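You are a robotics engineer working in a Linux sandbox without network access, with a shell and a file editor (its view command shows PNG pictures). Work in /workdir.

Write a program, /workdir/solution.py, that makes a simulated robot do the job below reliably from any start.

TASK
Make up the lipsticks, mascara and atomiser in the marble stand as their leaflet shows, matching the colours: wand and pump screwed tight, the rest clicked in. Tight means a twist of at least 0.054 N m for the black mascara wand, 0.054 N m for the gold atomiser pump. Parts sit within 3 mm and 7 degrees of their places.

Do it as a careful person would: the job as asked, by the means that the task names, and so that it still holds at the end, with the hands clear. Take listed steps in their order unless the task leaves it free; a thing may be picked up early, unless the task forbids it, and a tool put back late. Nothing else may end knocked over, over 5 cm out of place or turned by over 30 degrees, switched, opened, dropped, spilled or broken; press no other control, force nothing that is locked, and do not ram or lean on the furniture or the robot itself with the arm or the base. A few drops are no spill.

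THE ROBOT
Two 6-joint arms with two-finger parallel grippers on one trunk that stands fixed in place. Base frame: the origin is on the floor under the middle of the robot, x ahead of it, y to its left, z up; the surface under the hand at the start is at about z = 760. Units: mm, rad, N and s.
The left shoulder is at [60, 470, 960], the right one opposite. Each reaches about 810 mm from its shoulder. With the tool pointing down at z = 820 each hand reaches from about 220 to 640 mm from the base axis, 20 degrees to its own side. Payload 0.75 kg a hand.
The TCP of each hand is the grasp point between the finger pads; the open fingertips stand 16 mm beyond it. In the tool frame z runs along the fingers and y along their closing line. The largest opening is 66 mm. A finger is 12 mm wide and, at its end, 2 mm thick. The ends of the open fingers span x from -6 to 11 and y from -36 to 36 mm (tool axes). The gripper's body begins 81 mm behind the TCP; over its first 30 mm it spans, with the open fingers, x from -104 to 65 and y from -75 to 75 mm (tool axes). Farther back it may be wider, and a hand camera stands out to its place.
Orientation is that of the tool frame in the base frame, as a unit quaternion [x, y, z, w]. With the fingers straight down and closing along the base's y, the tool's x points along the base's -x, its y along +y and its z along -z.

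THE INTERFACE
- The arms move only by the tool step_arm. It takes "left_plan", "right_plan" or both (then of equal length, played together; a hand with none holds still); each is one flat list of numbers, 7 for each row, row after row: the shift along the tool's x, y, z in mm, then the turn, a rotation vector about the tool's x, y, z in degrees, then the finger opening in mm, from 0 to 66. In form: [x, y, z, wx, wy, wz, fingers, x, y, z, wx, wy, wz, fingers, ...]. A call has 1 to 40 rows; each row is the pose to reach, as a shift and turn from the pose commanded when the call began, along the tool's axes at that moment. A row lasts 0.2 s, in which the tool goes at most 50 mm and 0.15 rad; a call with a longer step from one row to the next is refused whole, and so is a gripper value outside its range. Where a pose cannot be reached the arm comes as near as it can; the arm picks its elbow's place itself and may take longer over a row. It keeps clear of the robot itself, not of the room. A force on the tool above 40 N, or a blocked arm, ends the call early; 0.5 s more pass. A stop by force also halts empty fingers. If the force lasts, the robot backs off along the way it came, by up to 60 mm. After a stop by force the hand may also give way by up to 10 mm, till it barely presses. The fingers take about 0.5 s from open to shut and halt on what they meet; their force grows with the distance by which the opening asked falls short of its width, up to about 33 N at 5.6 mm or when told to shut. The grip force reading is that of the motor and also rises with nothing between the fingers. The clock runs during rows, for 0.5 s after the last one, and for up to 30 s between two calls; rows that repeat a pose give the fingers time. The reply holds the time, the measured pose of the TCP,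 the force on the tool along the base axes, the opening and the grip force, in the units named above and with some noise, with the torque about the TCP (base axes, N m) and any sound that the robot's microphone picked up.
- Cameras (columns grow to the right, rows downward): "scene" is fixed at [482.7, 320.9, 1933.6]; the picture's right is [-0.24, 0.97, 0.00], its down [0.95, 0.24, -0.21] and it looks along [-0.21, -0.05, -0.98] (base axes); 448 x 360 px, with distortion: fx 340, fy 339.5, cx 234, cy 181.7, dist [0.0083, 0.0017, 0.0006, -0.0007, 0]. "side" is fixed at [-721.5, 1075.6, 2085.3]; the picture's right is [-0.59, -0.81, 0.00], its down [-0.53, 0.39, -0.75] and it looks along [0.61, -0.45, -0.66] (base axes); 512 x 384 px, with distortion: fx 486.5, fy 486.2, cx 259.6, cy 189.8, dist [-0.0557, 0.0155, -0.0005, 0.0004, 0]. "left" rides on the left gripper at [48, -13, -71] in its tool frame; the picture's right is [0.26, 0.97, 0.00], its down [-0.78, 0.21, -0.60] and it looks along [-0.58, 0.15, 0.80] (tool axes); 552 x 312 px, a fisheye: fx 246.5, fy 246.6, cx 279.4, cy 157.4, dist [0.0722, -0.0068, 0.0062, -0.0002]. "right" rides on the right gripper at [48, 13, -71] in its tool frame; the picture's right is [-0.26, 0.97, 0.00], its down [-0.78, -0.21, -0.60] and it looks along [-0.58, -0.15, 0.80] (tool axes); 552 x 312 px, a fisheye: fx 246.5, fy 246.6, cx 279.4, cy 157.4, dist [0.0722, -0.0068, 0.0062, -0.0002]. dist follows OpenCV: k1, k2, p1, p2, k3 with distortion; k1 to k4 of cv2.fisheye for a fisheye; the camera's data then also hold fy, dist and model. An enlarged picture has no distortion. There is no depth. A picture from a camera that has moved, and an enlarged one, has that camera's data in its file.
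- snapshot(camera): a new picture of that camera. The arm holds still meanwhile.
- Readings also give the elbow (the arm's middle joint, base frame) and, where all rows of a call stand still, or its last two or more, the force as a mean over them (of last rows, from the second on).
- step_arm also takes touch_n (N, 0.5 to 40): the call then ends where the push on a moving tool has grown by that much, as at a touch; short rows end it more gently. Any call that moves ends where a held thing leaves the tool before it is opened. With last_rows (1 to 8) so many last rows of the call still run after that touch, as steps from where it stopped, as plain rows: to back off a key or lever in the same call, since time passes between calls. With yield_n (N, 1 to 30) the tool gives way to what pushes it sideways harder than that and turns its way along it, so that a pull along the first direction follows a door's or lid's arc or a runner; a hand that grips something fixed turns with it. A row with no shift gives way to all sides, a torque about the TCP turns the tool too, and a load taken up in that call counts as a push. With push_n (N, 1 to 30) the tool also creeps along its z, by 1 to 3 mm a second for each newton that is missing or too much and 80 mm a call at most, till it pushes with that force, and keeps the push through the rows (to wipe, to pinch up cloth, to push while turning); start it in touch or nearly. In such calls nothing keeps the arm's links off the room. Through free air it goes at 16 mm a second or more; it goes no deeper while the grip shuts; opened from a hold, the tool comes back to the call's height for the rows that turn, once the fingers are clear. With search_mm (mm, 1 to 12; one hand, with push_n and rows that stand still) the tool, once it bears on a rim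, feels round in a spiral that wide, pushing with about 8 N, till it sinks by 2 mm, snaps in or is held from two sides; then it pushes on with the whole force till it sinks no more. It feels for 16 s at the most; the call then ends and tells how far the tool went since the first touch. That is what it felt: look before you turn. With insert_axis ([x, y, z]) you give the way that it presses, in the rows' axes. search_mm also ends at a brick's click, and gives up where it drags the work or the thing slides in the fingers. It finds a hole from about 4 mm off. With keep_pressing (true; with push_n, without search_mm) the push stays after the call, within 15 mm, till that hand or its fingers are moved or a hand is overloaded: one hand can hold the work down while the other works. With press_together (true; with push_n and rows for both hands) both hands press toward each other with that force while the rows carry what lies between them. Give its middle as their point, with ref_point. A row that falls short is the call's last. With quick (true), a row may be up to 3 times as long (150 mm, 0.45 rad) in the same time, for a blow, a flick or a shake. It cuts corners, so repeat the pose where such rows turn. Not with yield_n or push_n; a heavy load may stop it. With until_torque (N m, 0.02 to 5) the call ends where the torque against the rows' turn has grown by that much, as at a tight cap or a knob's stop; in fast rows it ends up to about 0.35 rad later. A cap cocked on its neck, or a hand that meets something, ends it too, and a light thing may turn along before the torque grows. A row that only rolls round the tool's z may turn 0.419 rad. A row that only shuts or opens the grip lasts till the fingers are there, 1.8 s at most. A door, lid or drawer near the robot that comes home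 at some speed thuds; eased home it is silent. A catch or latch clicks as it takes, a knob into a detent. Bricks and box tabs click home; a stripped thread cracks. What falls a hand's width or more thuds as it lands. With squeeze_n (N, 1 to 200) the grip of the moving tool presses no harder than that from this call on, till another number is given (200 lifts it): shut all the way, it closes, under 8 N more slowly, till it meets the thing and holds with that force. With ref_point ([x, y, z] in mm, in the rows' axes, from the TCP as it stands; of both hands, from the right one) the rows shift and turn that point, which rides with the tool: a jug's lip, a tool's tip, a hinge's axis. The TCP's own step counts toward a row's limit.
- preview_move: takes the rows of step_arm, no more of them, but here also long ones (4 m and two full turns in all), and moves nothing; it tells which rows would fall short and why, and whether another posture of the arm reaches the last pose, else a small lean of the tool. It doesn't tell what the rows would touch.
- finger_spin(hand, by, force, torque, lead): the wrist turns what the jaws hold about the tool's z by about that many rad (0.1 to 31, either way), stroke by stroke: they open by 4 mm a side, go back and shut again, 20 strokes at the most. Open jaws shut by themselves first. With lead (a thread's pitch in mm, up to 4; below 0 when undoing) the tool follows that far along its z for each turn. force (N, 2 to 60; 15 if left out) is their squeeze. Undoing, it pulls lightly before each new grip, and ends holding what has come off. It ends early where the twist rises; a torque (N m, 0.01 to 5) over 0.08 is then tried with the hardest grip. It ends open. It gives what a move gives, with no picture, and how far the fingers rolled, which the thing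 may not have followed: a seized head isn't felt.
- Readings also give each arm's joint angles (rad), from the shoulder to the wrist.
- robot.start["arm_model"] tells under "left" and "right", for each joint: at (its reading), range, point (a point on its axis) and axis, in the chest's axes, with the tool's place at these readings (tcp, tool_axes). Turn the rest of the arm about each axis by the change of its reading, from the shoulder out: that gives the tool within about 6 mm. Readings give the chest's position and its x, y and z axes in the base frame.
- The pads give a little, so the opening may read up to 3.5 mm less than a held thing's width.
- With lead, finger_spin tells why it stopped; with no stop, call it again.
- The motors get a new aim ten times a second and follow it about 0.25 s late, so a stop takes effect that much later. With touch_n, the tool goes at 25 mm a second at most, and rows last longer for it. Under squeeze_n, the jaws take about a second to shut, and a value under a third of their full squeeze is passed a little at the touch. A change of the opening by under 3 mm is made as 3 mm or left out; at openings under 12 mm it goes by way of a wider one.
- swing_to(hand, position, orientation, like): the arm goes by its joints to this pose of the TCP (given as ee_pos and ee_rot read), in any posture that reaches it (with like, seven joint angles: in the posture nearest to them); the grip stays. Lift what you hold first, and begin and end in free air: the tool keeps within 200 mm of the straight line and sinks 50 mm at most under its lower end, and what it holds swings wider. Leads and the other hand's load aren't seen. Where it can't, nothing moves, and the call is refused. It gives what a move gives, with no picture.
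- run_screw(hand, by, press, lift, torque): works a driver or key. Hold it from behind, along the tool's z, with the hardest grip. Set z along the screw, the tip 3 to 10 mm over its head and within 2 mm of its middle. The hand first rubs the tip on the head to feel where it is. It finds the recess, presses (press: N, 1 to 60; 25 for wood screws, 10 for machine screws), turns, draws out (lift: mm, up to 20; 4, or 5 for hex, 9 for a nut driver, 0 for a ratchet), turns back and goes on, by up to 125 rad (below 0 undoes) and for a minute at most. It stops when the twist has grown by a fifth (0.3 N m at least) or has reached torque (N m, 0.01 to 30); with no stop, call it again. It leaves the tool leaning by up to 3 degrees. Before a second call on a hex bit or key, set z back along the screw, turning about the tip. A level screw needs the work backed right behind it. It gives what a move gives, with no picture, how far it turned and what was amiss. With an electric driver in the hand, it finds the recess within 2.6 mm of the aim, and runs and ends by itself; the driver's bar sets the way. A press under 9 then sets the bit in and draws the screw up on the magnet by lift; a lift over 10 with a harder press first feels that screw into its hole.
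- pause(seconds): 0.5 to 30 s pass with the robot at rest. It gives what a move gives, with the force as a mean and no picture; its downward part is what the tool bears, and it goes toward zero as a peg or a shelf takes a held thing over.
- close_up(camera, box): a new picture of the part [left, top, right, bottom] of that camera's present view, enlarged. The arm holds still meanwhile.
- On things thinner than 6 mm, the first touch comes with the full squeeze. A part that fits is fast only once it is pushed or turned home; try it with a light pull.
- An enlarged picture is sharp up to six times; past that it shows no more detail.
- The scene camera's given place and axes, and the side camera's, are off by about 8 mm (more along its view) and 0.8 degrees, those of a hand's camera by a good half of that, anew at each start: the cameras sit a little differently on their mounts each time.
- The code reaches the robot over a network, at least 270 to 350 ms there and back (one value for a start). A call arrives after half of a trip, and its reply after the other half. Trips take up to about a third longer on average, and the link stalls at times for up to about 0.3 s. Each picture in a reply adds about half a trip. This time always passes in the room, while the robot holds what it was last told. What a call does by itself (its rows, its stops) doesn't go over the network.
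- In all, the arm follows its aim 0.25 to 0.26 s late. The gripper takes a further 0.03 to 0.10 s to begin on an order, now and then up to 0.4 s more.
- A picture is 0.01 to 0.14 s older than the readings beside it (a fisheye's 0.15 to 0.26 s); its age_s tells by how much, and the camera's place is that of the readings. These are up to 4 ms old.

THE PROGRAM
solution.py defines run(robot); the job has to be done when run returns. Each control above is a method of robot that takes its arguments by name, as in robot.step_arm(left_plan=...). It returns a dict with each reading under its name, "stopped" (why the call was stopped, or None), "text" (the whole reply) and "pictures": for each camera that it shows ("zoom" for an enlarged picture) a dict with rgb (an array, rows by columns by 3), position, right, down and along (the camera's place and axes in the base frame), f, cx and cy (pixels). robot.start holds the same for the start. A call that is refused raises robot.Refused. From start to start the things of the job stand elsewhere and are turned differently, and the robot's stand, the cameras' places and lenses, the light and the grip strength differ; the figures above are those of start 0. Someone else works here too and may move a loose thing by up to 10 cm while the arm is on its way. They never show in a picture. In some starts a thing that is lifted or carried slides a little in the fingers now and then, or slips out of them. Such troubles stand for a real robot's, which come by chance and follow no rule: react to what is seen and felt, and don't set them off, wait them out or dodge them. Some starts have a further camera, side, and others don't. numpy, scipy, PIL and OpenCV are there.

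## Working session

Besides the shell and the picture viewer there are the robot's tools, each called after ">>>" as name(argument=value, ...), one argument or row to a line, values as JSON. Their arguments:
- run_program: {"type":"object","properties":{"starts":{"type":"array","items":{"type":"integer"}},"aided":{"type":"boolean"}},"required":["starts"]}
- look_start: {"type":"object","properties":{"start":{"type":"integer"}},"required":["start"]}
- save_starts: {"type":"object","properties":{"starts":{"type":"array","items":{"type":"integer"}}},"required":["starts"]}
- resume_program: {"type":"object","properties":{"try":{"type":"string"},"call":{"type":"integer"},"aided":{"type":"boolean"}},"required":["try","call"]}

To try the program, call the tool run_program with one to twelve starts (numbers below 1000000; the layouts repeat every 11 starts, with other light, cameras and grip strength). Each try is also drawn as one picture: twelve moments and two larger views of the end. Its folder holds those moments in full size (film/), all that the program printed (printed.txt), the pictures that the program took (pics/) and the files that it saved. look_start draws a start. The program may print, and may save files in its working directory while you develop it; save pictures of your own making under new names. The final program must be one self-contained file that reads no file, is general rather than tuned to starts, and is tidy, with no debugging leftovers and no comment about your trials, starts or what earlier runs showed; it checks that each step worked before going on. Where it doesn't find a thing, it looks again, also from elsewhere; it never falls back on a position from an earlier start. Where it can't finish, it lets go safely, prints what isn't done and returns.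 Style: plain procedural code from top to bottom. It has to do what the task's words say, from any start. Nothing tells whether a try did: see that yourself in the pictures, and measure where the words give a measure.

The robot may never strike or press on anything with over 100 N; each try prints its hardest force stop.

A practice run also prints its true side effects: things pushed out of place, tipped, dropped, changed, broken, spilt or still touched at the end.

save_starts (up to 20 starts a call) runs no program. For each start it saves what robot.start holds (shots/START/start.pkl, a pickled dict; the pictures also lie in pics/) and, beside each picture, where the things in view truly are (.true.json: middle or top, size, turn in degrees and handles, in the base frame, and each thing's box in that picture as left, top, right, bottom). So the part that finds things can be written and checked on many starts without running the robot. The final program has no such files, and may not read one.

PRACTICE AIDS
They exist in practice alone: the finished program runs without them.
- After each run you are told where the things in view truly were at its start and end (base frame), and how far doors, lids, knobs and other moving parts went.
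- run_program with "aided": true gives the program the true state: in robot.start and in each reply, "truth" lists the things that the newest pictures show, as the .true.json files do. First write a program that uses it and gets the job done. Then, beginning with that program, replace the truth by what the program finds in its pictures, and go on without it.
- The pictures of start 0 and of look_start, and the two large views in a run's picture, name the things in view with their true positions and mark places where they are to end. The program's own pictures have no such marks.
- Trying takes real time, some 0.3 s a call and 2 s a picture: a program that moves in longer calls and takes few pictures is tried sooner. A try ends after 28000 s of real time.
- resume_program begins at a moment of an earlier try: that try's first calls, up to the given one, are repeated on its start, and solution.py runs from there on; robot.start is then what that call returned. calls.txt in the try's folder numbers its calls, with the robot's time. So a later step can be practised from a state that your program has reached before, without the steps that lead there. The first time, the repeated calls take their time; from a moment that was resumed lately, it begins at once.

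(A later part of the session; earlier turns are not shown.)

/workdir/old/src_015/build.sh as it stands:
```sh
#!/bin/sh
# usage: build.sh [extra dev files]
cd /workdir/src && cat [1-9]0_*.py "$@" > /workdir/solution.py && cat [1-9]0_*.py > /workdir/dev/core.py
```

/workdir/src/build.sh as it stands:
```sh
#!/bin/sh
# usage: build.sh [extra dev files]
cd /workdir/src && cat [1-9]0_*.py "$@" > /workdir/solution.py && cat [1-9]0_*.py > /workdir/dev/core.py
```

```bash
cd /workdir/src; sed -n 1,300p 60_steps.py
```

```text
# ---------------------------------------------------------------- looking

def kind(name):
    return name if name == 'teal cover' else name.split()[-1]


def other_hand(hand):
    return HANDS[hand == 'left']


def fixture_of(name):
    return next((fixture for fixture in FIXTURES if name in group(fixture)), None)


def scenery():
    return [name for fixture in FIXTURES if pose_of(fixture)[2, 3] > 0 for name in group(fixture)]


def lose(name):
    """Takes a part to have fallen somewhere near, so that it is looked for."""
    put(name, 'table', upright((*middle_of(name)[:2], 0)), np.ones(6))


def observe(hand, name, point=None, spread=6, half=100, needed=None):
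    """Takes a picture and corrects the belief by it. What is needed has to show where it is believed to be."""
    view, before = take_view(hand, point, half), remember()
    shares = fit(view, [*(other for other in scenery() if other != name), name], spread)
    if needed and evidence(view, [needed], shares[needed]) < -12:
        recall(before)
        raise Trouble(f'the {needed} is not where it was')


def close_view(hand, name, point):
    return take_view(hand, point, 35 + length_of(name) // 2)


def check_place(hand, name, spread=6):
    """Makes sure by a picture that a part is still where it was, if the camera can see it from here."""
    if fixture_of(name):
        return observe(hand, name, spread=spread, needed=fixture_of(name))
    view = take_view(hand)
    fit(view, scenery(), spread)
    if len(expected_edges(view, [name]).pixels) > 20:
        before, middle = remember(), middle_of(name)
        loosen(name, spread / 2, .05)
        if fit(view, [name], 2.5 * spread)[name] < 0.5:
            close, tries = close_view(hand, name, middle), [(0.36, before)]
            for belief in (remember(), before):
                recall(belief)
                loosen(name, 1.5, .03)
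                tries.append((fit(close, [name], spread=4)[name], remember()))
            recall(best_of(tries)[1])
            if best_of(tries) is tries[0]:
                raise Trouble(f'the {name} is not where it was')


def look_at_held(viewer, name):
    """Finds how the part lies in the fingers, allowing for more and more sliding until its outline fits."""
    view, before, tries = take_view(viewer, middle_of(name)), remember(), []
    for slide in (1, 3, 6):
        recall(before)
        doubt(name, slide * np.array([1, 0.5, 2, .02, .03, .01]), GRIP_HEIGHTS[kind(name)])
        tries.append((fit(view, [name], spread=5 + 3 * slide)[name] - 0.02 * slide, remember()))
        if tries[-1][0] > 0.3:
            break
    recall(best_of(tries)[1])


# ---------------------------------------------------------------- taking and setting down

GRIP_HEIGHTS = {'case': 32, 'refill': 39, 'cover': 33, 'barrel': 48, 'neck': 18, 'wand': 78, 'flask': 43, 'pump': 55,
                'teal cover': 17}
TRAVEL_Z = 902.0  # the height of the tool at which it, and a standing part in it, clear all that stands about
PARKS = {'right': pointing((330, -220, 935), 0.5), 'left': pointing((370, 300, 935), -0.3)}


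def aloft(tool):
    return raised(tool, max(0, TRAVEL_Z - tool[2, 3]))


def skyline():
    return max([TABLE_Z] + [heights_of(name)[1] for name in scenery()])


def travel(hand, *goals):
    """Goes straight up until the hand and its load clear all that stands about, then through the goals."""
    rise = max([0] + [skyline() + 10 - heights_of(name)[0] for name in group(hand)[1:]])
    move(hand, aloft(raised(pose_of(hand), rise)), *goals)


def park(hand):
    if np.linalg.norm(difference(PARKS[hand], pose_of(hand))[:2]) > 25:
        travel(hand, raised(PARKS[hand], 50 * any(name in THREADED for name in group(hand))))


def heading_of(tool):
    """The way that an upright tool's camera looks."""
    return np.arctan2(-tool[1, 0], -tool[0, 0])


def width_at(name, height=None):
    return 2 * next(prism.half[0] for prism in SHAPES[name] if prism.top >= (height or GRIP_HEIGHTS[kind(name)]))


def hold(name, yaw, tilt, roll=0.0):
    """The tool's pose in the frame of a part that it holds."""
    return pointing((0, 0, GRIP_HEIGHTS[kind(name)]), yaw, tilt) @ rigid(turn=(0, 0, roll)) @ rigid(-PAD)


def ease(hand, name, tool, least=0):
    """How easily a hand comes down to this pose about a part: the more the better, and 0 where it cannot."""
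    low = joints_for(hand, tool)
    high = None if low is None else joints_for(hand, aloft(tool), low)
    if high is None or min(low[4], high[4]) < 0.3 or np.abs(high - low).max() > 1:
        return 0
    room = clearance(tool, width_at(name) + 14, [name])
    return (room > least) * (min(room, 5) + 4 * min(low[2], 1) + 2 * min(low[4], high[4], 0.6))


def choose_hold(hand, name, tilts):
    """The best way for this hand to take a standing part, or None where it cannot."""
    part, options, heading = pose_of(name), [], 0.5 if hand == 'right' else -0.3
    for tilt in np.radians(tilts):
        for yaw in np.radians(np.arange(0, 360, 30 if SHAPES[name][0].round else 90)):
            score = ease(hand, name, part @ hold(name, yaw, tilt))
            if score:
                options.append((score + np.cos(yaw + yaw_of(part) - heading) - 6 * tilt, yaw, tilt))
    return hold(name, *max(options)[1:]) if options else None


def free_spots(name):
    """Free places on the table that both hands reach, well back from its edge; the best come first."""
    spots = np.array([(x, y, TABLE_Z + 5) for x in range(280, 400, 10) for y in range(-60, 200, 10)], float)
    room = np.min([distance_to(other, spots) for other in SHAPES if holder_of(other) == 'table' and other != name], axis=0)
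    right, left = (np.linalg.norm(spots[:, :2] - world.arms[hand].points[1, :2], axis=1) for hand in ('right', 'left'))
    order = np.argsort(10 * (45 - room).clip(0) + 5 * (right - 590).clip(0) + 5 * (left - 555).clip(0) - spots[:, 0])
    chosen = []
    for spot in spots[order][room[order] > 25] - (0, 0, 5):
        if all(np.linalg.norm(spot - other) > 30 for other in chosen):
            chosen.append(spot)
    return chosen[:8]


def standing_place(hand, name, held, least=0):
    """Where on the table, and turned how, this hand can stand a part that it holds so; None where it cannot."""
    for spot in free_spots(name):
        options = []
        for yaw in np.radians(np.arange(0, 360, 15)):
            tool = upright(spot, yaw) @ held
            score = ease(hand, name, tool, least)
            if score:
                options.append((score + np.cos(joints_for(hand, tool)[5]), yaw))
        if options:
            return upright(spot, max(options)[1])
    return None


def reach_round(hand, name, anchor, held):
    """Comes down over a part until it stands between the open fingers, with the tool at this pose on the anchor."""
    def goal(above):
        return raised(pose_of(anchor) @ held, above)

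    world.arms[hand].opening = width_at(name, carry(inverse(pose_of(name)) @ goal(0), PAD)[2]) + 14
    park(other_hand(hand))
    travel(hand, aloft(goal(45)))
    check_place(hand, name)
    move(hand, goal(45))
    check_place(hand, name)
    top = heights_of(name)[1] - carry(goal(0), PAD)[2] + 12
    move(hand, goal(top), speed=10)
    check_place(hand, name, spread=3)
    settle(hand, goal(top), PAD, 1.5)
    move(hand, goal(0), speed=6)
    if pose_of(hand)[2, 3] < goal(6)[2, 3]:
        settle(hand, goal(0), PAD, 1.2, tries=3)
    if pose_of(hand)[2, 3] > goal(6)[2, 3]:
        raise Trouble(f'the {hand} hand has come down on something')
    print('at grasp', difference(goal(0), pose_of(hand)))


def take(hand, name, held):
    reach_round(hand, name, name, held)
    grip(hand, 0)
    if abs(world.arms[hand].gap - width_at(name) + 1.5) > 2.5:
        raise Trouble(f'the {hand} hand missed the {name}')
    if fixture_of(name):
        doubt(fixture_of(name), (1, 1, 0, 0, 0, .005))
    put(name, hand, inverse(pose_of(hand)) @ pose_of(name), (0.5, 0.8, 0.5, .02, .01, .03), GRIP_HEIGHTS[kind(name)])
    move(hand, raised(pose_of(hand), 12), speed=4)
    move(hand, raised(pose_of(hand), 65 if name in THREADED else 50), speed=15)
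    look_at_held(hand, name)
    print('in hand', world.places[name][1][:3, 3], world.arms[hand].gap)


def tool_for(name, part):
    """The tool pose that brings a held part to this pose."""
    return part @ inverse(world.places[name][1])


def set_down(hand, name, part):
    """Puts the held part on the table in this pose."""
    park(other_hand(hand))
    move(hand, aloft(pose_of(hand)), aloft(tool_for(name, part)), raised(tool_for(name, part), 25))
    look_at_held(hand, name)
    observe(hand, name)
    move(hand, raised(tool_for(name, part), 8), speed=8)
    move(hand, raised(tool_for(name, part), -1.5), speed=3, touching=True)
    print('set down', difference(part, pose_of(name)))
    put(name, 'table', rigid((*difference(pose_of(name), part)[:2], -TABLE_Z)) @ part, (.1, .1, .1, .002, .002, .03))
    loosen(name, 2, .05)
    grip(hand, width_at(name) + 14)
    move(hand, raised(pose_of(hand), 45), speed=10)
    check_place(hand, name)


# ---------------------------------------------------------------- picking up a part that has fallen over

def lying(name, up=(-1, 0, 0)):
    """A part on its side with its middle over the origin, its top toward x and this direction of its own frame up."""
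    pose = rigid((-length_of(name) / 2, 0, girth_of(name)))
    pose[:3, :3] = (0, 0, 1), np.cross(up, (0, 0, 1)), up
    return pose


def lying_holds(name, part, tilts, lower_by=0):
    """The hands and holds, best first, with which a part that lies so can be taken at these angles to its axis."""
    options, rise, yaw = [], max(0, 10 - girth_of(name)), np.arctan2(-part[2, 1], -part[2, 0])
    for hand in HANDS:
        for rank, tilt in enumerate(np.radians(tilts)):
            for turn in (0, np.pi):
                tool = raised(part @ raised(hold(name, yaw, tilt, turn), -lower_by), rise)
                score = ease(hand, name, tool)
                if score:
                    options.append((0.3 * rank - score, len(options), hand, inverse(part) @ tool))
    return [option[2:] for option in sorted(options)]


def plan_righting(name, part):
    """A hand and a slanting hold with which a part that lies so can be taken and then turned upright; or None."""
    for hand, held in lying_holds(name, part, (55, 50, 45, 60, 40, 65)):
        if (slanted_turns(hand, name, resting(name), held) if name in THREADED
                else standing_place(hand, name, held, least=2) is not None):
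            return hand, held
    return None


def lying_place(hand, name, held):
    """Where this hand can lay a part that it holds so, if possible such that it can be turned upright; or None."""
    up, places = -held[:3, 2] * (1, 1, 0) / np.linalg.norm(held[:2, 2]), [None]
    for spot in free_spots(name)[:4]:
        for swerve in np.radians(sorted(range(-150, 210, 30), key=lambda degrees: abs(degrees - 20))):
            part = upright(spot, bearing('left', spot) + swerve) @ lying(name, up)
            if room_about(name, part) > 18 and ease(hand, name, part @ held, -3):
                if plan_righting(name, part):
                    return part
                places.insert(-1, part)
    return places[0]


def pick_up(name):
    """Takes a lying part at a slant to turn it upright, or else from straight above to lay it down more handily."""
    plans, height = [plan_righting(name, pose_of(name))], GRIP_HEIGHTS[kind(name)]
    for lower_by in range(0, height - 4, 8):
        if not any(plans) and width_at(name, height - lower_by) == width_at(name):
            plans += lying_holds(name, pose_of(name), (90, 80, 100, 70, 110), lower_by)
    if not any(plans):
        raise Trouble(f'the {name} lies out of reach')
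    hand, held = next(filter(None, plans))
    print('pick up', name, hand, np.degrees(np.arccos(-held[2, 2])).round(), held[2, 0].round(2))
    take(hand, name, held)
    park(hand)


# ---------------------------------------------------------------- putting the parts together

# For each part, in the leaflet's order: what takes it, where along that, and the heights of its foot there when it
# is home and when it meets the mouth.
SEATS = {'red case': ('stand', -90, 12, 34), 'purple case': ('stand', -30, 12, 34), 'barrel': ('stand', 30, 12, 34),
         'flask': ('stand', 90, 12, 34), 'red refill': ('red case', 0, 16, 38), 'purple refill': ('purple case', 0, 16, 38),
         'red cover': ('red refill', 0, 22, 60), 'purple cover': ('purple refill', 0, 22, 60), 'neck': ('barrel', 0, 52, 60),
         'wand': ('neck', 0, -40, 20), 'pump': ('flask', 0, 8, 62), 'teal cover': ('pump', 0, 58, 73)}
THREADED = {'wand': 74, 'pump': 49}  # the height at which the fingers turn them
RIMS = {'wand': -28, 'pump': 18}  # the height of the foot when the cap meets the bottle's neck
THREAD_LENGTH = 6
TIGHT = 0.054  # N m


def seat_pose(name, height, yaw=0.0):
    holder, along = SEATS[name][:2]
    return pose_of(holder) @ upright((along, 0, height), yaw)


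def foot_of(name):
    """Where the part's foot is, from the axis of its seat."""
    return carry(inverse(seat_pose(name, 0)), pose_of(name)[:3, 3])


def rest_height(name):
    """How deep a part goes into its seat before it is pressed or screwed."""
    return SEATS[name][2] + (THREAD_LENGTH if name in THREADED else 0 if SEATS[name][0] == 'stand' else 1.5)
```

```bash
cd /workdir/src; sed -n 300,600p 60_steps.py; cat hooks.py x1.py x5.py
```

```text
    return SEATS[name][2] + (THREAD_LENGTH if name in THREADED else 0 if SEATS[name][0] == 'stand' else 1.5)


def resting(name, yaw=0.0):
    return seat_pose(name, rest_height(name), yaw)


def seat_turns(name, held, bent=ELBOW_BENT):
    """The turns at which the left hand can seat a part that it holds so; best is to look across the row of sockets."""
    across, turns = yaw_of(pose_of('stand')) - np.copysign(np.pi / 2, np.sin(yaw_of(pose_of('stand')))), []
    for swerve in np.radians((0, -30, -60, -90)):
        yaw = across + swerve - heading_of(resting(name) @ held)
        yaw = yaw if SHAPES[name][0].round else np.round(yaw / (np.pi / 2)) * np.pi / 2
        tool = resting(name, yaw) @ held
        if joints_for('left', aloft(tool), bent=bent) is not None and clearance(tool, width_at(name) + 14, [name]) > -1:
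            turns.append(yaw)
    return turns


def seat_tilt(name):
    """By how many degrees the left hand has to slant its tool to reach a part's seat."""
    return next((tilt for tilt in (0, 12, 20) if seat_turns(name, hold(name, 0, np.radians(tilt)))), 20)


def bring_over(hand, name, yaw):
    def over(height):
        return tool_for(name, seat_pose(name, height, yaw))

    entry = SEATS[name][3]
    park(other_hand(hand))
    travel(hand, over(max(entry + 22, skyline() + 12 - seat_pose(name, 0)[2, 3])))
    look_at_held(hand, name)
    observe(hand, name, needed='stand')
    move(hand, over(entry + 22), speed=15)
    observe(hand, name, needed='stand')


def lower(hand, name, yaw, look):
    """Lowers the held part into its seat in short steps, drawing back and aiming anew whenever it meets something."""
    entry, end, random = SEATS[name][3], rest_height(name), np.random.default_rng(0)
    level, guided = entry, entry - 3 if SEATS[name][0] == 'stand' else RIMS.get(name, -np.inf) - 1

    def over(height, aside=(0, 0)):
        return tool_for(name, seat_pose(name, height, yaw) @ rigid((*aside, 0)))

    for attempt in range(10):
        aside = random.normal(0, 0.7, 2) * (attempt > 2)
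        move(hand, over(level + 5), speed=6)
        look()
        if level > entry - 2 or name in THREADED:
            settle(hand, over(level + 3, aside), world.places[name][1][:3, 3], 0.8, swing=0.008 if level > entry - 2 else 0.003)
        print('  aimed', name, foot_of(name), np.degrees(lean_of(pose_of(name))).round(1))
        stride = 5
        while level > end + 2.5:
            move(hand, over(max(level - stride, end - 1), aside), speed=3, touching=True)
            print('  lowered', foot_of(name))
            stuck, level = foot_of(name)[2] > max(level - 2.5, end + 2.5), min(foot_of(name)[2], entry)
            if stuck:
                break
            stride, aside = 9, (0, 0)
        else:
            return
        if level < guided:  # begun and caught aslant: eased off, it slides in when let go
            move(hand, over(level + 2), speed=3)
            print('  eased', foot_of(name))
            if foot_of(name)[2] < entry - 1:
                return
            level = entry
    raise Trouble(f'the {name} does not go in')


def click_in(hand, name):
    """Presses the held part, harder and harder, until it is heard to click."""
    for force in (12, 22, 30, 36):
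        if 'snap' not in world.heard:
            push(hand, force, pose_of(name)[:3, 3])
            print('  pushed', force, foot_of(name), world.heard)
    if 'snap' in world.heard:
        world.fast.add(name)
    relax(hand)


def see_seated(hand, name, guesses):
    """Finds how a part sits in its seat, from guesses of its height, with how far that and its lean may be off."""
    holder, along, _, entry = SEATS[name]
    view, yaw, tries = take_view(hand, middle_of(name), 130), yaw_of(world.places[name][1]), []
    fit(view, [other for other in scenery() if other != name], spread=5)
    before = remember()
    for height, sink, lean in guesses:
        recall(before)
        put(name, holder, upright((along, 0, height), yaw), (0.3, 0.3, sink, lean, lean, .02), entry - height)
        tries.append((fit(view, [name], spread=4 + 150 * lean)[name] - 0.5 * lean, remember()))
    share, belief = best_of(tries)
    recall(belief)
    if share < 0.3 and name not in world.fast:
        lose(name)
        raise Trouble(f'the {name} is not in its seat')
    print('seated', name, foot_of(name), np.degrees(lean_of(pose_of(name))).round(), [round(t[0], 2) for t in tries], truth_of(name))


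def let_go(hand, name):
    """Opens the fingers, draws back, and sees whether the part has come to rest in its place or has stuck above it."""
    holder, along, home, _ = SEATS[name]
    yaw, height = yaw_of(inverse(pose_of(holder)) @ pose_of(name)), foot_of(name)[2]
    put(name, holder, upright((along, 0, height), yaw), np.ones(6))
    grip(hand, world.arms[hand].gap + 16)
    doubt('stand', (0.7, 0.7, 0, 0, 0, .004))
    move(hand, raised(pose_of(hand), 12), speed=4)
    move(hand, raised(pose_of(hand), 38), speed=15)
    loose = [(rest_height(name), 2, .01), (max(height - 3, home), 3, .12)]
    see_seated(hand, name, [(home, 0.3, .01)] if name in world.fast else loose)


def insert(hand, name, yaw):
    def look():
        doubt(name, (0.5, 0.2, 0.5, .005, .015, .005), GRIP_HEIGHTS[kind(name)])
        observe(hand, name, middle_of(name), spread=4)

    bring_over(hand, name, yaw)
    mark('hover ' + name)
    world.heard.clear()
    lower(hand, name, yaw, look)
    if SEATS[name][0] != 'stand':
        click_in(hand, name)
    let_go(hand, name)


def slanted_turns(hand, name, part, held, spare=1):
    """The turns of a long part about its axis that the slanting tool can give it here: cost, turn and joints of each."""
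    options, outward = [], 1 if hand == 'right' else -1
    for swerve in np.radians(np.arange(-45, 46, 7.5)):
        x, y = (part @ held)[:2, 2]
        yaw = bearing(hand, part[:3, 3]) + swerve - np.arctan2(y, x)
        tool = part @ upright((0, 0, 0), yaw) @ held
        low = joints_for(hand, tool)
        high = None if low is None else joints_for(hand, raised(tool, 75), low, ELBOW_LEAST + 0.3 * spare)
        if high is not None and min(low[4], high[4]) > 0.2 + 0.1 * spare and np.abs(high - low).max() < 1:
            room = clearance(tool, width_at(name) + 14, [name])
            if room > 3 * spare:
                comfort = min(room, 10) / 10 + min(low[4], high[4], 0.5) + 3 * min(high[2], 1) + 0.3 * outward * swerve
                options.append((-comfort, yaw, low))
    return options


def plan_transfer(name):
    """The wand and the pump don't stand by themselves, so one hand has to reach both places, by slanting the tool."""
    for tilt in np.radians(np.arange(30, 76, 5)):
        held = hold(name, 0, tilt, np.pi)
        for hand in HANDS:
            ends = slanted_turns(hand, name, resting(name), held)
            plans = [(cost + more + 0.3 * np.abs(first - last).max(), yaw)
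                     for cost, yaw, first in slanted_turns(hand, name, pose_of(name), held) for more, _, last in ends]
            if plans:
                print('transfer', name, hand, np.degrees(tilt))
                return hand, upright((0, 0, 0), min(plans)[1]) @ held
    raise Trouble(f'neither hand reaches both the {name} and its seat')


def watch(hand, point):
    """Brings a hand's camera to where it sees this point from the side."""
    heading = bearing(hand, point)
    world.arms[hand].opening = WIDEST
    for distance in range(190, 400, 20):
        tool = pointing((*(point - distance * direction(heading))[:2], 915), heading, 0.4)
        angles = joints_for(hand, tool)
        if angles is not None and angles[2] > 0.8:
            return travel(hand, tool)
    raise Trouble(f'the {hand} hand cannot look at the stand')


def thread_in(hand, name, ends):
    """Leads the stem into its bottle, while the other hand's camera watches from the side."""
    other = other_hand(hand)

    def look():
        doubt(name, (0.5, 0.2, 0.5, .005, .015, .005), GRIP_HEIGHTS[kind(name)])
        observe(other, name, carry(pose_of(name), (0, 0, 25)), spread=4, half=70)
        observe(hand, name, middle_of(name), spread=3)

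    yaw = min((cost + 0.3 * np.abs(angles - true_angles(hand)).max(), yaw) for cost, yaw, angles in ends)[1]
    bring_over(hand, name, yaw)
    watch(other, seat_pose(name, 0)[:3, 3])
    observe(other, 'stand', needed='stand')
    look_at_held(other, name)
    mark('hover ' + name)
    lower(hand, name, yaw, look)
    let_go(hand, name)
    observe(other, name, middle_of(name), spread=4, half=70)
    print('  from the side', foot_of(name))


def screw_tight(name):
    """Turns the part in strokes of the wrist. The light squeeze limits the twist: once it is tight, the fingers slip."""
    hand, stroke, twists = 'left', 2.8, [0]
    arm, width, holder, home = world.arms[hand], width_at(name, THREADED[name]), SEATS[name][0], SEATS[name][2]
    pads = carry(resting(name), (0, 0, THREADED[name]))
    angles = reach_for(hand, pointing(pads + (0, 0, PAD[2]), bearing(hand, pads)), bent=ELBOW_BENT)
    tool = forward(hand, angles)[0]
    tool[:3, 3] = pads - tool[:3, 2] * PAD[2]
    reach_round(hand, name, holder, inverse(pose_of(holder)) @ tool)
    relax(hand)
    mark('round ' + name)
    friction = np.mean([roll(hand, 0.2) for _ in range(6)])
    for count in range(12):
        roll(hand, arm.angles[5] - stroke / 2)
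        grip(hand, 0, squeeze=14 + 4 * max(0, count - 8))
        if abs(arm.gap - width) > 4:
            raise Trouble(f'the {hand} hand missed the {name}')
        for _ in range(12):  # slipping fingers tend to roll off, so they turn but little once the twist has risen
            twists.append(roll(hand, 0.1 if twists[-1] > 1.3 * TIGHT else stroke / 5) - friction)
            tight = sum(twists[-4:]) / 4 > 1.7 * TIGHT
            if tight or arm.gap < width - 2.6 or arm.angles[5] < 0.2 - stroke / 2:
                break
        grip(hand, width + 10)
        print('  stroke', count, round(friction, 3), np.round(twists[-5:], 2), arm.gap, truth_of(name))
        if tight:
            break
    move(hand, raised(pose_of(hand), 50), speed=10)
    see_seated(hand, name, [(home + 1, 1, .01), (rest_height(name) + 2, 2, .05)])
    if tight and foot_of(name)[2] < home + 3:
        world.fast.add(name)


def fetch(name):
    if lean_of(pose_of(name)) > 0.5:
        return pick_up(name)
    if name in THREADED:
        hand, held = plan_transfer(name)
        return take(hand, name, held)
    ways = [('left', (seat_tilt(name),)), ('right', (15, 25, 35, 45)), ('left', (15, 25, 35, 45))]
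    for hand, tilts in ways[holder_of(name) == 'block':]:
        held = choose_hold(hand, name, tilts)
        if held is not None:
            return take(hand, name, held)
    raise Trouble(f'the {name} is out of reach')


def put_on_table(hand, name):
    """Stands the held part on the table for the left hand to take from above, or lays it down if it cannot stand."""
    held = tool_for(name, np.eye(4))
    part = None if name in THREADED else standing_place(hand, name, held)
    if part is None:
        part = lying_place(hand, name, held)
    if part is None:
        raise Trouble(f'the {hand} hand finds no place for the {name}')
    set_down(hand, name, part)


def deliver(hand, name):
    """Takes the held part to its seat if this hand can do that as it holds it, and else to the table."""
    held = tool_for(name, np.eye(4))
    tilt = np.degrees(np.arccos(-held[2, 2]))
    if name in THREADED and tilt < 78:
        ends = slanted_turns(hand, name, resting(name), held) or slanted_turns(hand, name, resting(name), held, spare=0)
        if ends:
            return thread_in(hand, name, ends)
    elif hand == 'left' and tilt < seat_tilt(name) + 14:
        turns = seat_turns(name, held) or seat_turns(name, held, ELBOW_LEAST)
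        if turns:
            return insert(hand, name, turns[0])
    put_on_table(hand, name)


def advance(name):
    """Does the next step for a part, going by where it is."""
    holder = holder_of(name)
    if holder in HANDS:
        deliver(holder, name)
    elif holder != SEATS[name][0] or foot_of(name)[2] > rest_height(name) + (9 if name in THREADED else 4) or (
            lean_of(pose_of(name)) > 0.12):
        fetch(name)
    elif holder == 'stand':
        world.fast.add(name)
    elif name in THREADED:
        screw_tight(name)
    else:
        fetch(name)


# ---- development hooks
import pickle, os, time, inspect
np.set_printoptions(suppress=True, linewidth=220, precision=2)
DBG = SimpleNamespace(calls=0, n=0, log=[], truth={}, verbose=True)
import builtins, traceback
def print(*a, **k):
    with open('dbg.txt', 'a') as f: builtins.print(*a, file=f, **k)
class Proxy:
    def __init__(self, robot): self._r = robot; self.start = robot.start; self.Refused = robot.Refused
    def __getattr__(self, k):
        f = getattr(self._r, k)
        def g(**kw):
            r = f(**kw); DBG.calls += 1
            for t in r.get('truth', []) or []:
                o = DBG.truth.get(t['name'])
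                if o and any(w in t['name'] for w in ('red ', 'purple ', 'mascara', 'atomiser', 'marble', 'block')) and np.linalg.norm(np.subtract(o['centre'], t['centre'])) > 6 and not any(w in t['name'] for w in getattr(DBG, 'current', '-').split()[-1:]): print('   !!! MOVED #%d' % DBG.calls, t['name'], o['centre'], o['yaw'], '->', t['centre'], t['yaw'], t['tilt'])
                DBG.truth[t['name']] = t
            if 'left_ee_pos' in r: DBG.last = r
            DBG.log.append((DBG.calls, k, kw, {a: b for a, b in r.items() if a != 'pictures'}))
            if r.get('stopped') or any(w in r['text'] for w in ('click', 'thud', 'crack', 'sound', 'hear')): print('   #%d %s TEXT' % (DBG.calls, k), [l[:110] for l in r['text'].split('\n') if not l.startswith(('left_', 'right_', 'chest', 'clock', 'left joints', 'right joints'))])
            return r
        return g
def draw(view, names, k=2):
    e = expected_edges(view, names)
    im = cv2.resize(view['rgb'][:, :, ::-1], None, fx=k, fy=k, interpolation=cv2.INTER_CUBIC)
    if len(e.pixels):
        off, st = find_edges(view, e.pixels, e.normals, 1.5 * view['zoom'])
        for uv, r, s in zip(e.pixels, off, st):
            cv2.circle(im, tuple(np.round(((uv + .5) * k - .5) * 16).astype(int).tolist()), 14, (0, 255, 0) if abs(r) < 0.6 * view['zoom'] and s > 2.5 else (255, 0, 255), -1, cv2.LINE_AA, 4)
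    return im
def state():
    return pickle.dumps({k: v for k, v in vars(world).items() if k != 'robot'})
_fit = fit
def fit(view, names, *a, **kw):
    DBG.n += 1
    os.makedirs('fits', exist_ok=True)
    pickle.dump((state(), {k: v for k, v in view.items() if k not in ('smooth', 'rgb')}, cv2.imencode('.png', view['rgb'])[1], names, a, kw, dict(DBG.truth)), open(f'fits/{DBG.n:03d}.pkl', 'wb'))
    before = inverse(pose_of(view['hand'])) @ pose_of(names[-1])
    s = _fit(view, names, *a, **kw)
    d = inverse(before) @ inverse(pose_of(view['hand'])) @ pose_of(names[-1])
    print(f'  fit {DBG.n} #{DBG.calls} {view["hand"]} z{view["zoom"]:.1f} {names[-1]}({len(names)}) all {s["all"]:.2f} own {s[names[-1]]:.2f} B {s.get("block",-1):.2f} S {s.get("stand",-1):.2f} moved', d[:3, 3], np.degrees(turn_of(d)))
    cv2.imwrite(f'fits/{DBG.n:03d}.jpg', draw(view, names, 2 if view['zoom'] < 1.1 else 1.3))
    return s
_run_path = run_path
def run_path(hand, path, *a, **options):
    q0 = true_angles(hand); r = _run_path(hand, path, *a, **options)
    if DBG.verbose: print(f'    #{DBG.calls} {hand} rows {len(path)} dq', np.round((path[-1] - q0) * 1000).astype(int), 'err', np.round((true_angles(hand) - path[-1]) * 1000).astype(int), difference(pose_of(hand), forward(hand, path[-1])[0])[:3].round(1), 'F', DBG.last[hand + '_ft_force'])
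    return r
def truth_of(name):
    ws = {'teal cover': ['atomiser', 'cover']}.get(name, name.split())
    return [(t['centre'], t['tilt']) for n, t in DBG.truth.items() if all(w in n for w in ws)][:1]
def versus(name, ref):
    a, b = truth_of(name), truth_of(ref)
    return ('belief', (middle_of(name) - middle_of(ref)).round(1), np.degrees(lean_of(pose_of(name))).round(1), 'truth', np.subtract(a[0][0], b[0][0]), a[0][1], b[0][1]) if a and b else ()
def mark(tag):
    pickle.dump((DBG.calls, state()), open(f'state_{DBG.calls}.pkl', 'wb')); print('== MARK', tag, 'call', DBG.calls, *([(1000 * a.friction).round(1) for a in world.arms.values()] if 'done' in tag else []))
def restore(robot, path):
    DBG.calls, s = pickle.load(open('/workdir/runs/' + path, 'rb')); vars(world).update(pickle.loads(s)); world.robot = robot; world.heard = []; world.fast = getattr(world, "fast", set())
    for h in HANDS: world.arms[h].lens = {k: v for k, v in pickle.load(open('/workdir/shots/0/start.pkl', 'rb'))['pictures'][h].items()} if not hasattr(world.arms[h], 'lens') else world.arms[h].lens
_run = run
_make_up = make_up
def make_up(name):
    DBG.current = name; _make_up(name)
def run(robot):
    DBG.verbose = False
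    try: experiment(Proxy(robot))
    except Exception as e: print(traceback.format_exc()); builtins.print('EXC', repr(e))
    finally: pickle.dump(DBG.log, open('log.pkl', 'wb'))
def experiment(robot):
    _run(robot)
    builtins.print('not done:', [name for name in SEATS if name not in world.fast])
def experiment(robot):
    global deliver, reach_round, lower
    n=int(os.getcwd().split('start')[-1]); rng=np.random.default_rng(n)
    order=['red case','barrel','flask','red refill','purple cover','neck','teal cover']
    topple={order[n%7],order[(n+3)%7]}; moved={order[(n+1)%7],order[(n+5)%7]}; stuck=[['wand','purple refill','pump','red cover',''][n%5]]*2; print('TOPPLE',topple,moved,stuck)
    _deliver,_reach,_lower=deliver,reach_round,lower
    def deliver(hand,name):
        if name not in topple or hand!='left': return _deliver(hand,name)
        topple.remove(name); home=upright((*middle_of(name)[:2],TABLE_Z)); close=n==42 or rng.random()<.5
        for trial in range(900):
            spot=home[:3,3]+np.r_[rng.uniform(-80,80,2),0]; tilt=np.radians(60-trial//100*3)
            pose=rigid(spot,direction(rng.uniform(0,6.3))*tilt)@upright((0,0,0),rng.uniform(0,6.3))@rigid((0,0,-length_of(name)/2))
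            pose=raised(pose,3+trial//60+length_of(name)/2*np.cos(tilt)+girth_of(name)*1.2*np.sin(tilt))
            room=min(distance_to(f,(spot+(0,0,5))[None]).min() for f in FIXTURES)
            if spot[0]>275 and room_about(name,pose)>girth_of(name)*1.3+2 and (room<12+length_of(name)/2 if close and trial<500 else room>12+length_of(name)/2) and ease(hand,name,tool_for(name,pose),1): break
        else: print('NO TOPPLE'); return _deliver(hand,name)
        move(hand,aloft(pose_of(hand)),aloft(tool_for(name,pose)),tool_for(name,pose))
        put(name,'table',raised(home,-TABLE_Z),np.ones(6)*.01); grip(hand,width_at(name)+14); move(hand,raised(pose_of(hand),60),speed=10); print('TOPPLED',name,spot,trial,close)
    def shift(name):
        h,local=world.places[name]
        for _ in range(200):
            d=direction(rng.uniform(0,6.3))*rng.uniform(10,100); p=local[:3,3]
            world.places[name]=(h,upright(p+d,rng.uniform(-.3,.3))@rigid(-p)@local); q=pose_of(name)
            if 260<q[0,3]<400 and room_about(name,q)>35: print('  EVENT shift',name,d); return
        world.places[name]=(h,local)
    def reach_round(hand,name,anchor,held):
        if holder_of(name)=='table' and name in moved: moved.remove(name); shift(name)
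        _reach(hand,name,anchor,held)
    def lower(hand,name,yaw,look):
        if name in stuck: stuck.remove(name); raise Trouble('EVENT stuck '+name)
        _lower(hand,name,yaw,look)
    _run(robot)
    builtins.print('not done:', [name for name in SEATS if name not in world.fast])
```

```bash
cd /workdir/src && ./build.sh hooks.py x5.py && cd .. && python3 -c "import ast;ast.parse(open('solution.py').read())" && du -sh runs && df -h /workdir | tail -1
```

```text
4.3G	runs
/dev/vda        252G  5.7G   76G   7% /
```

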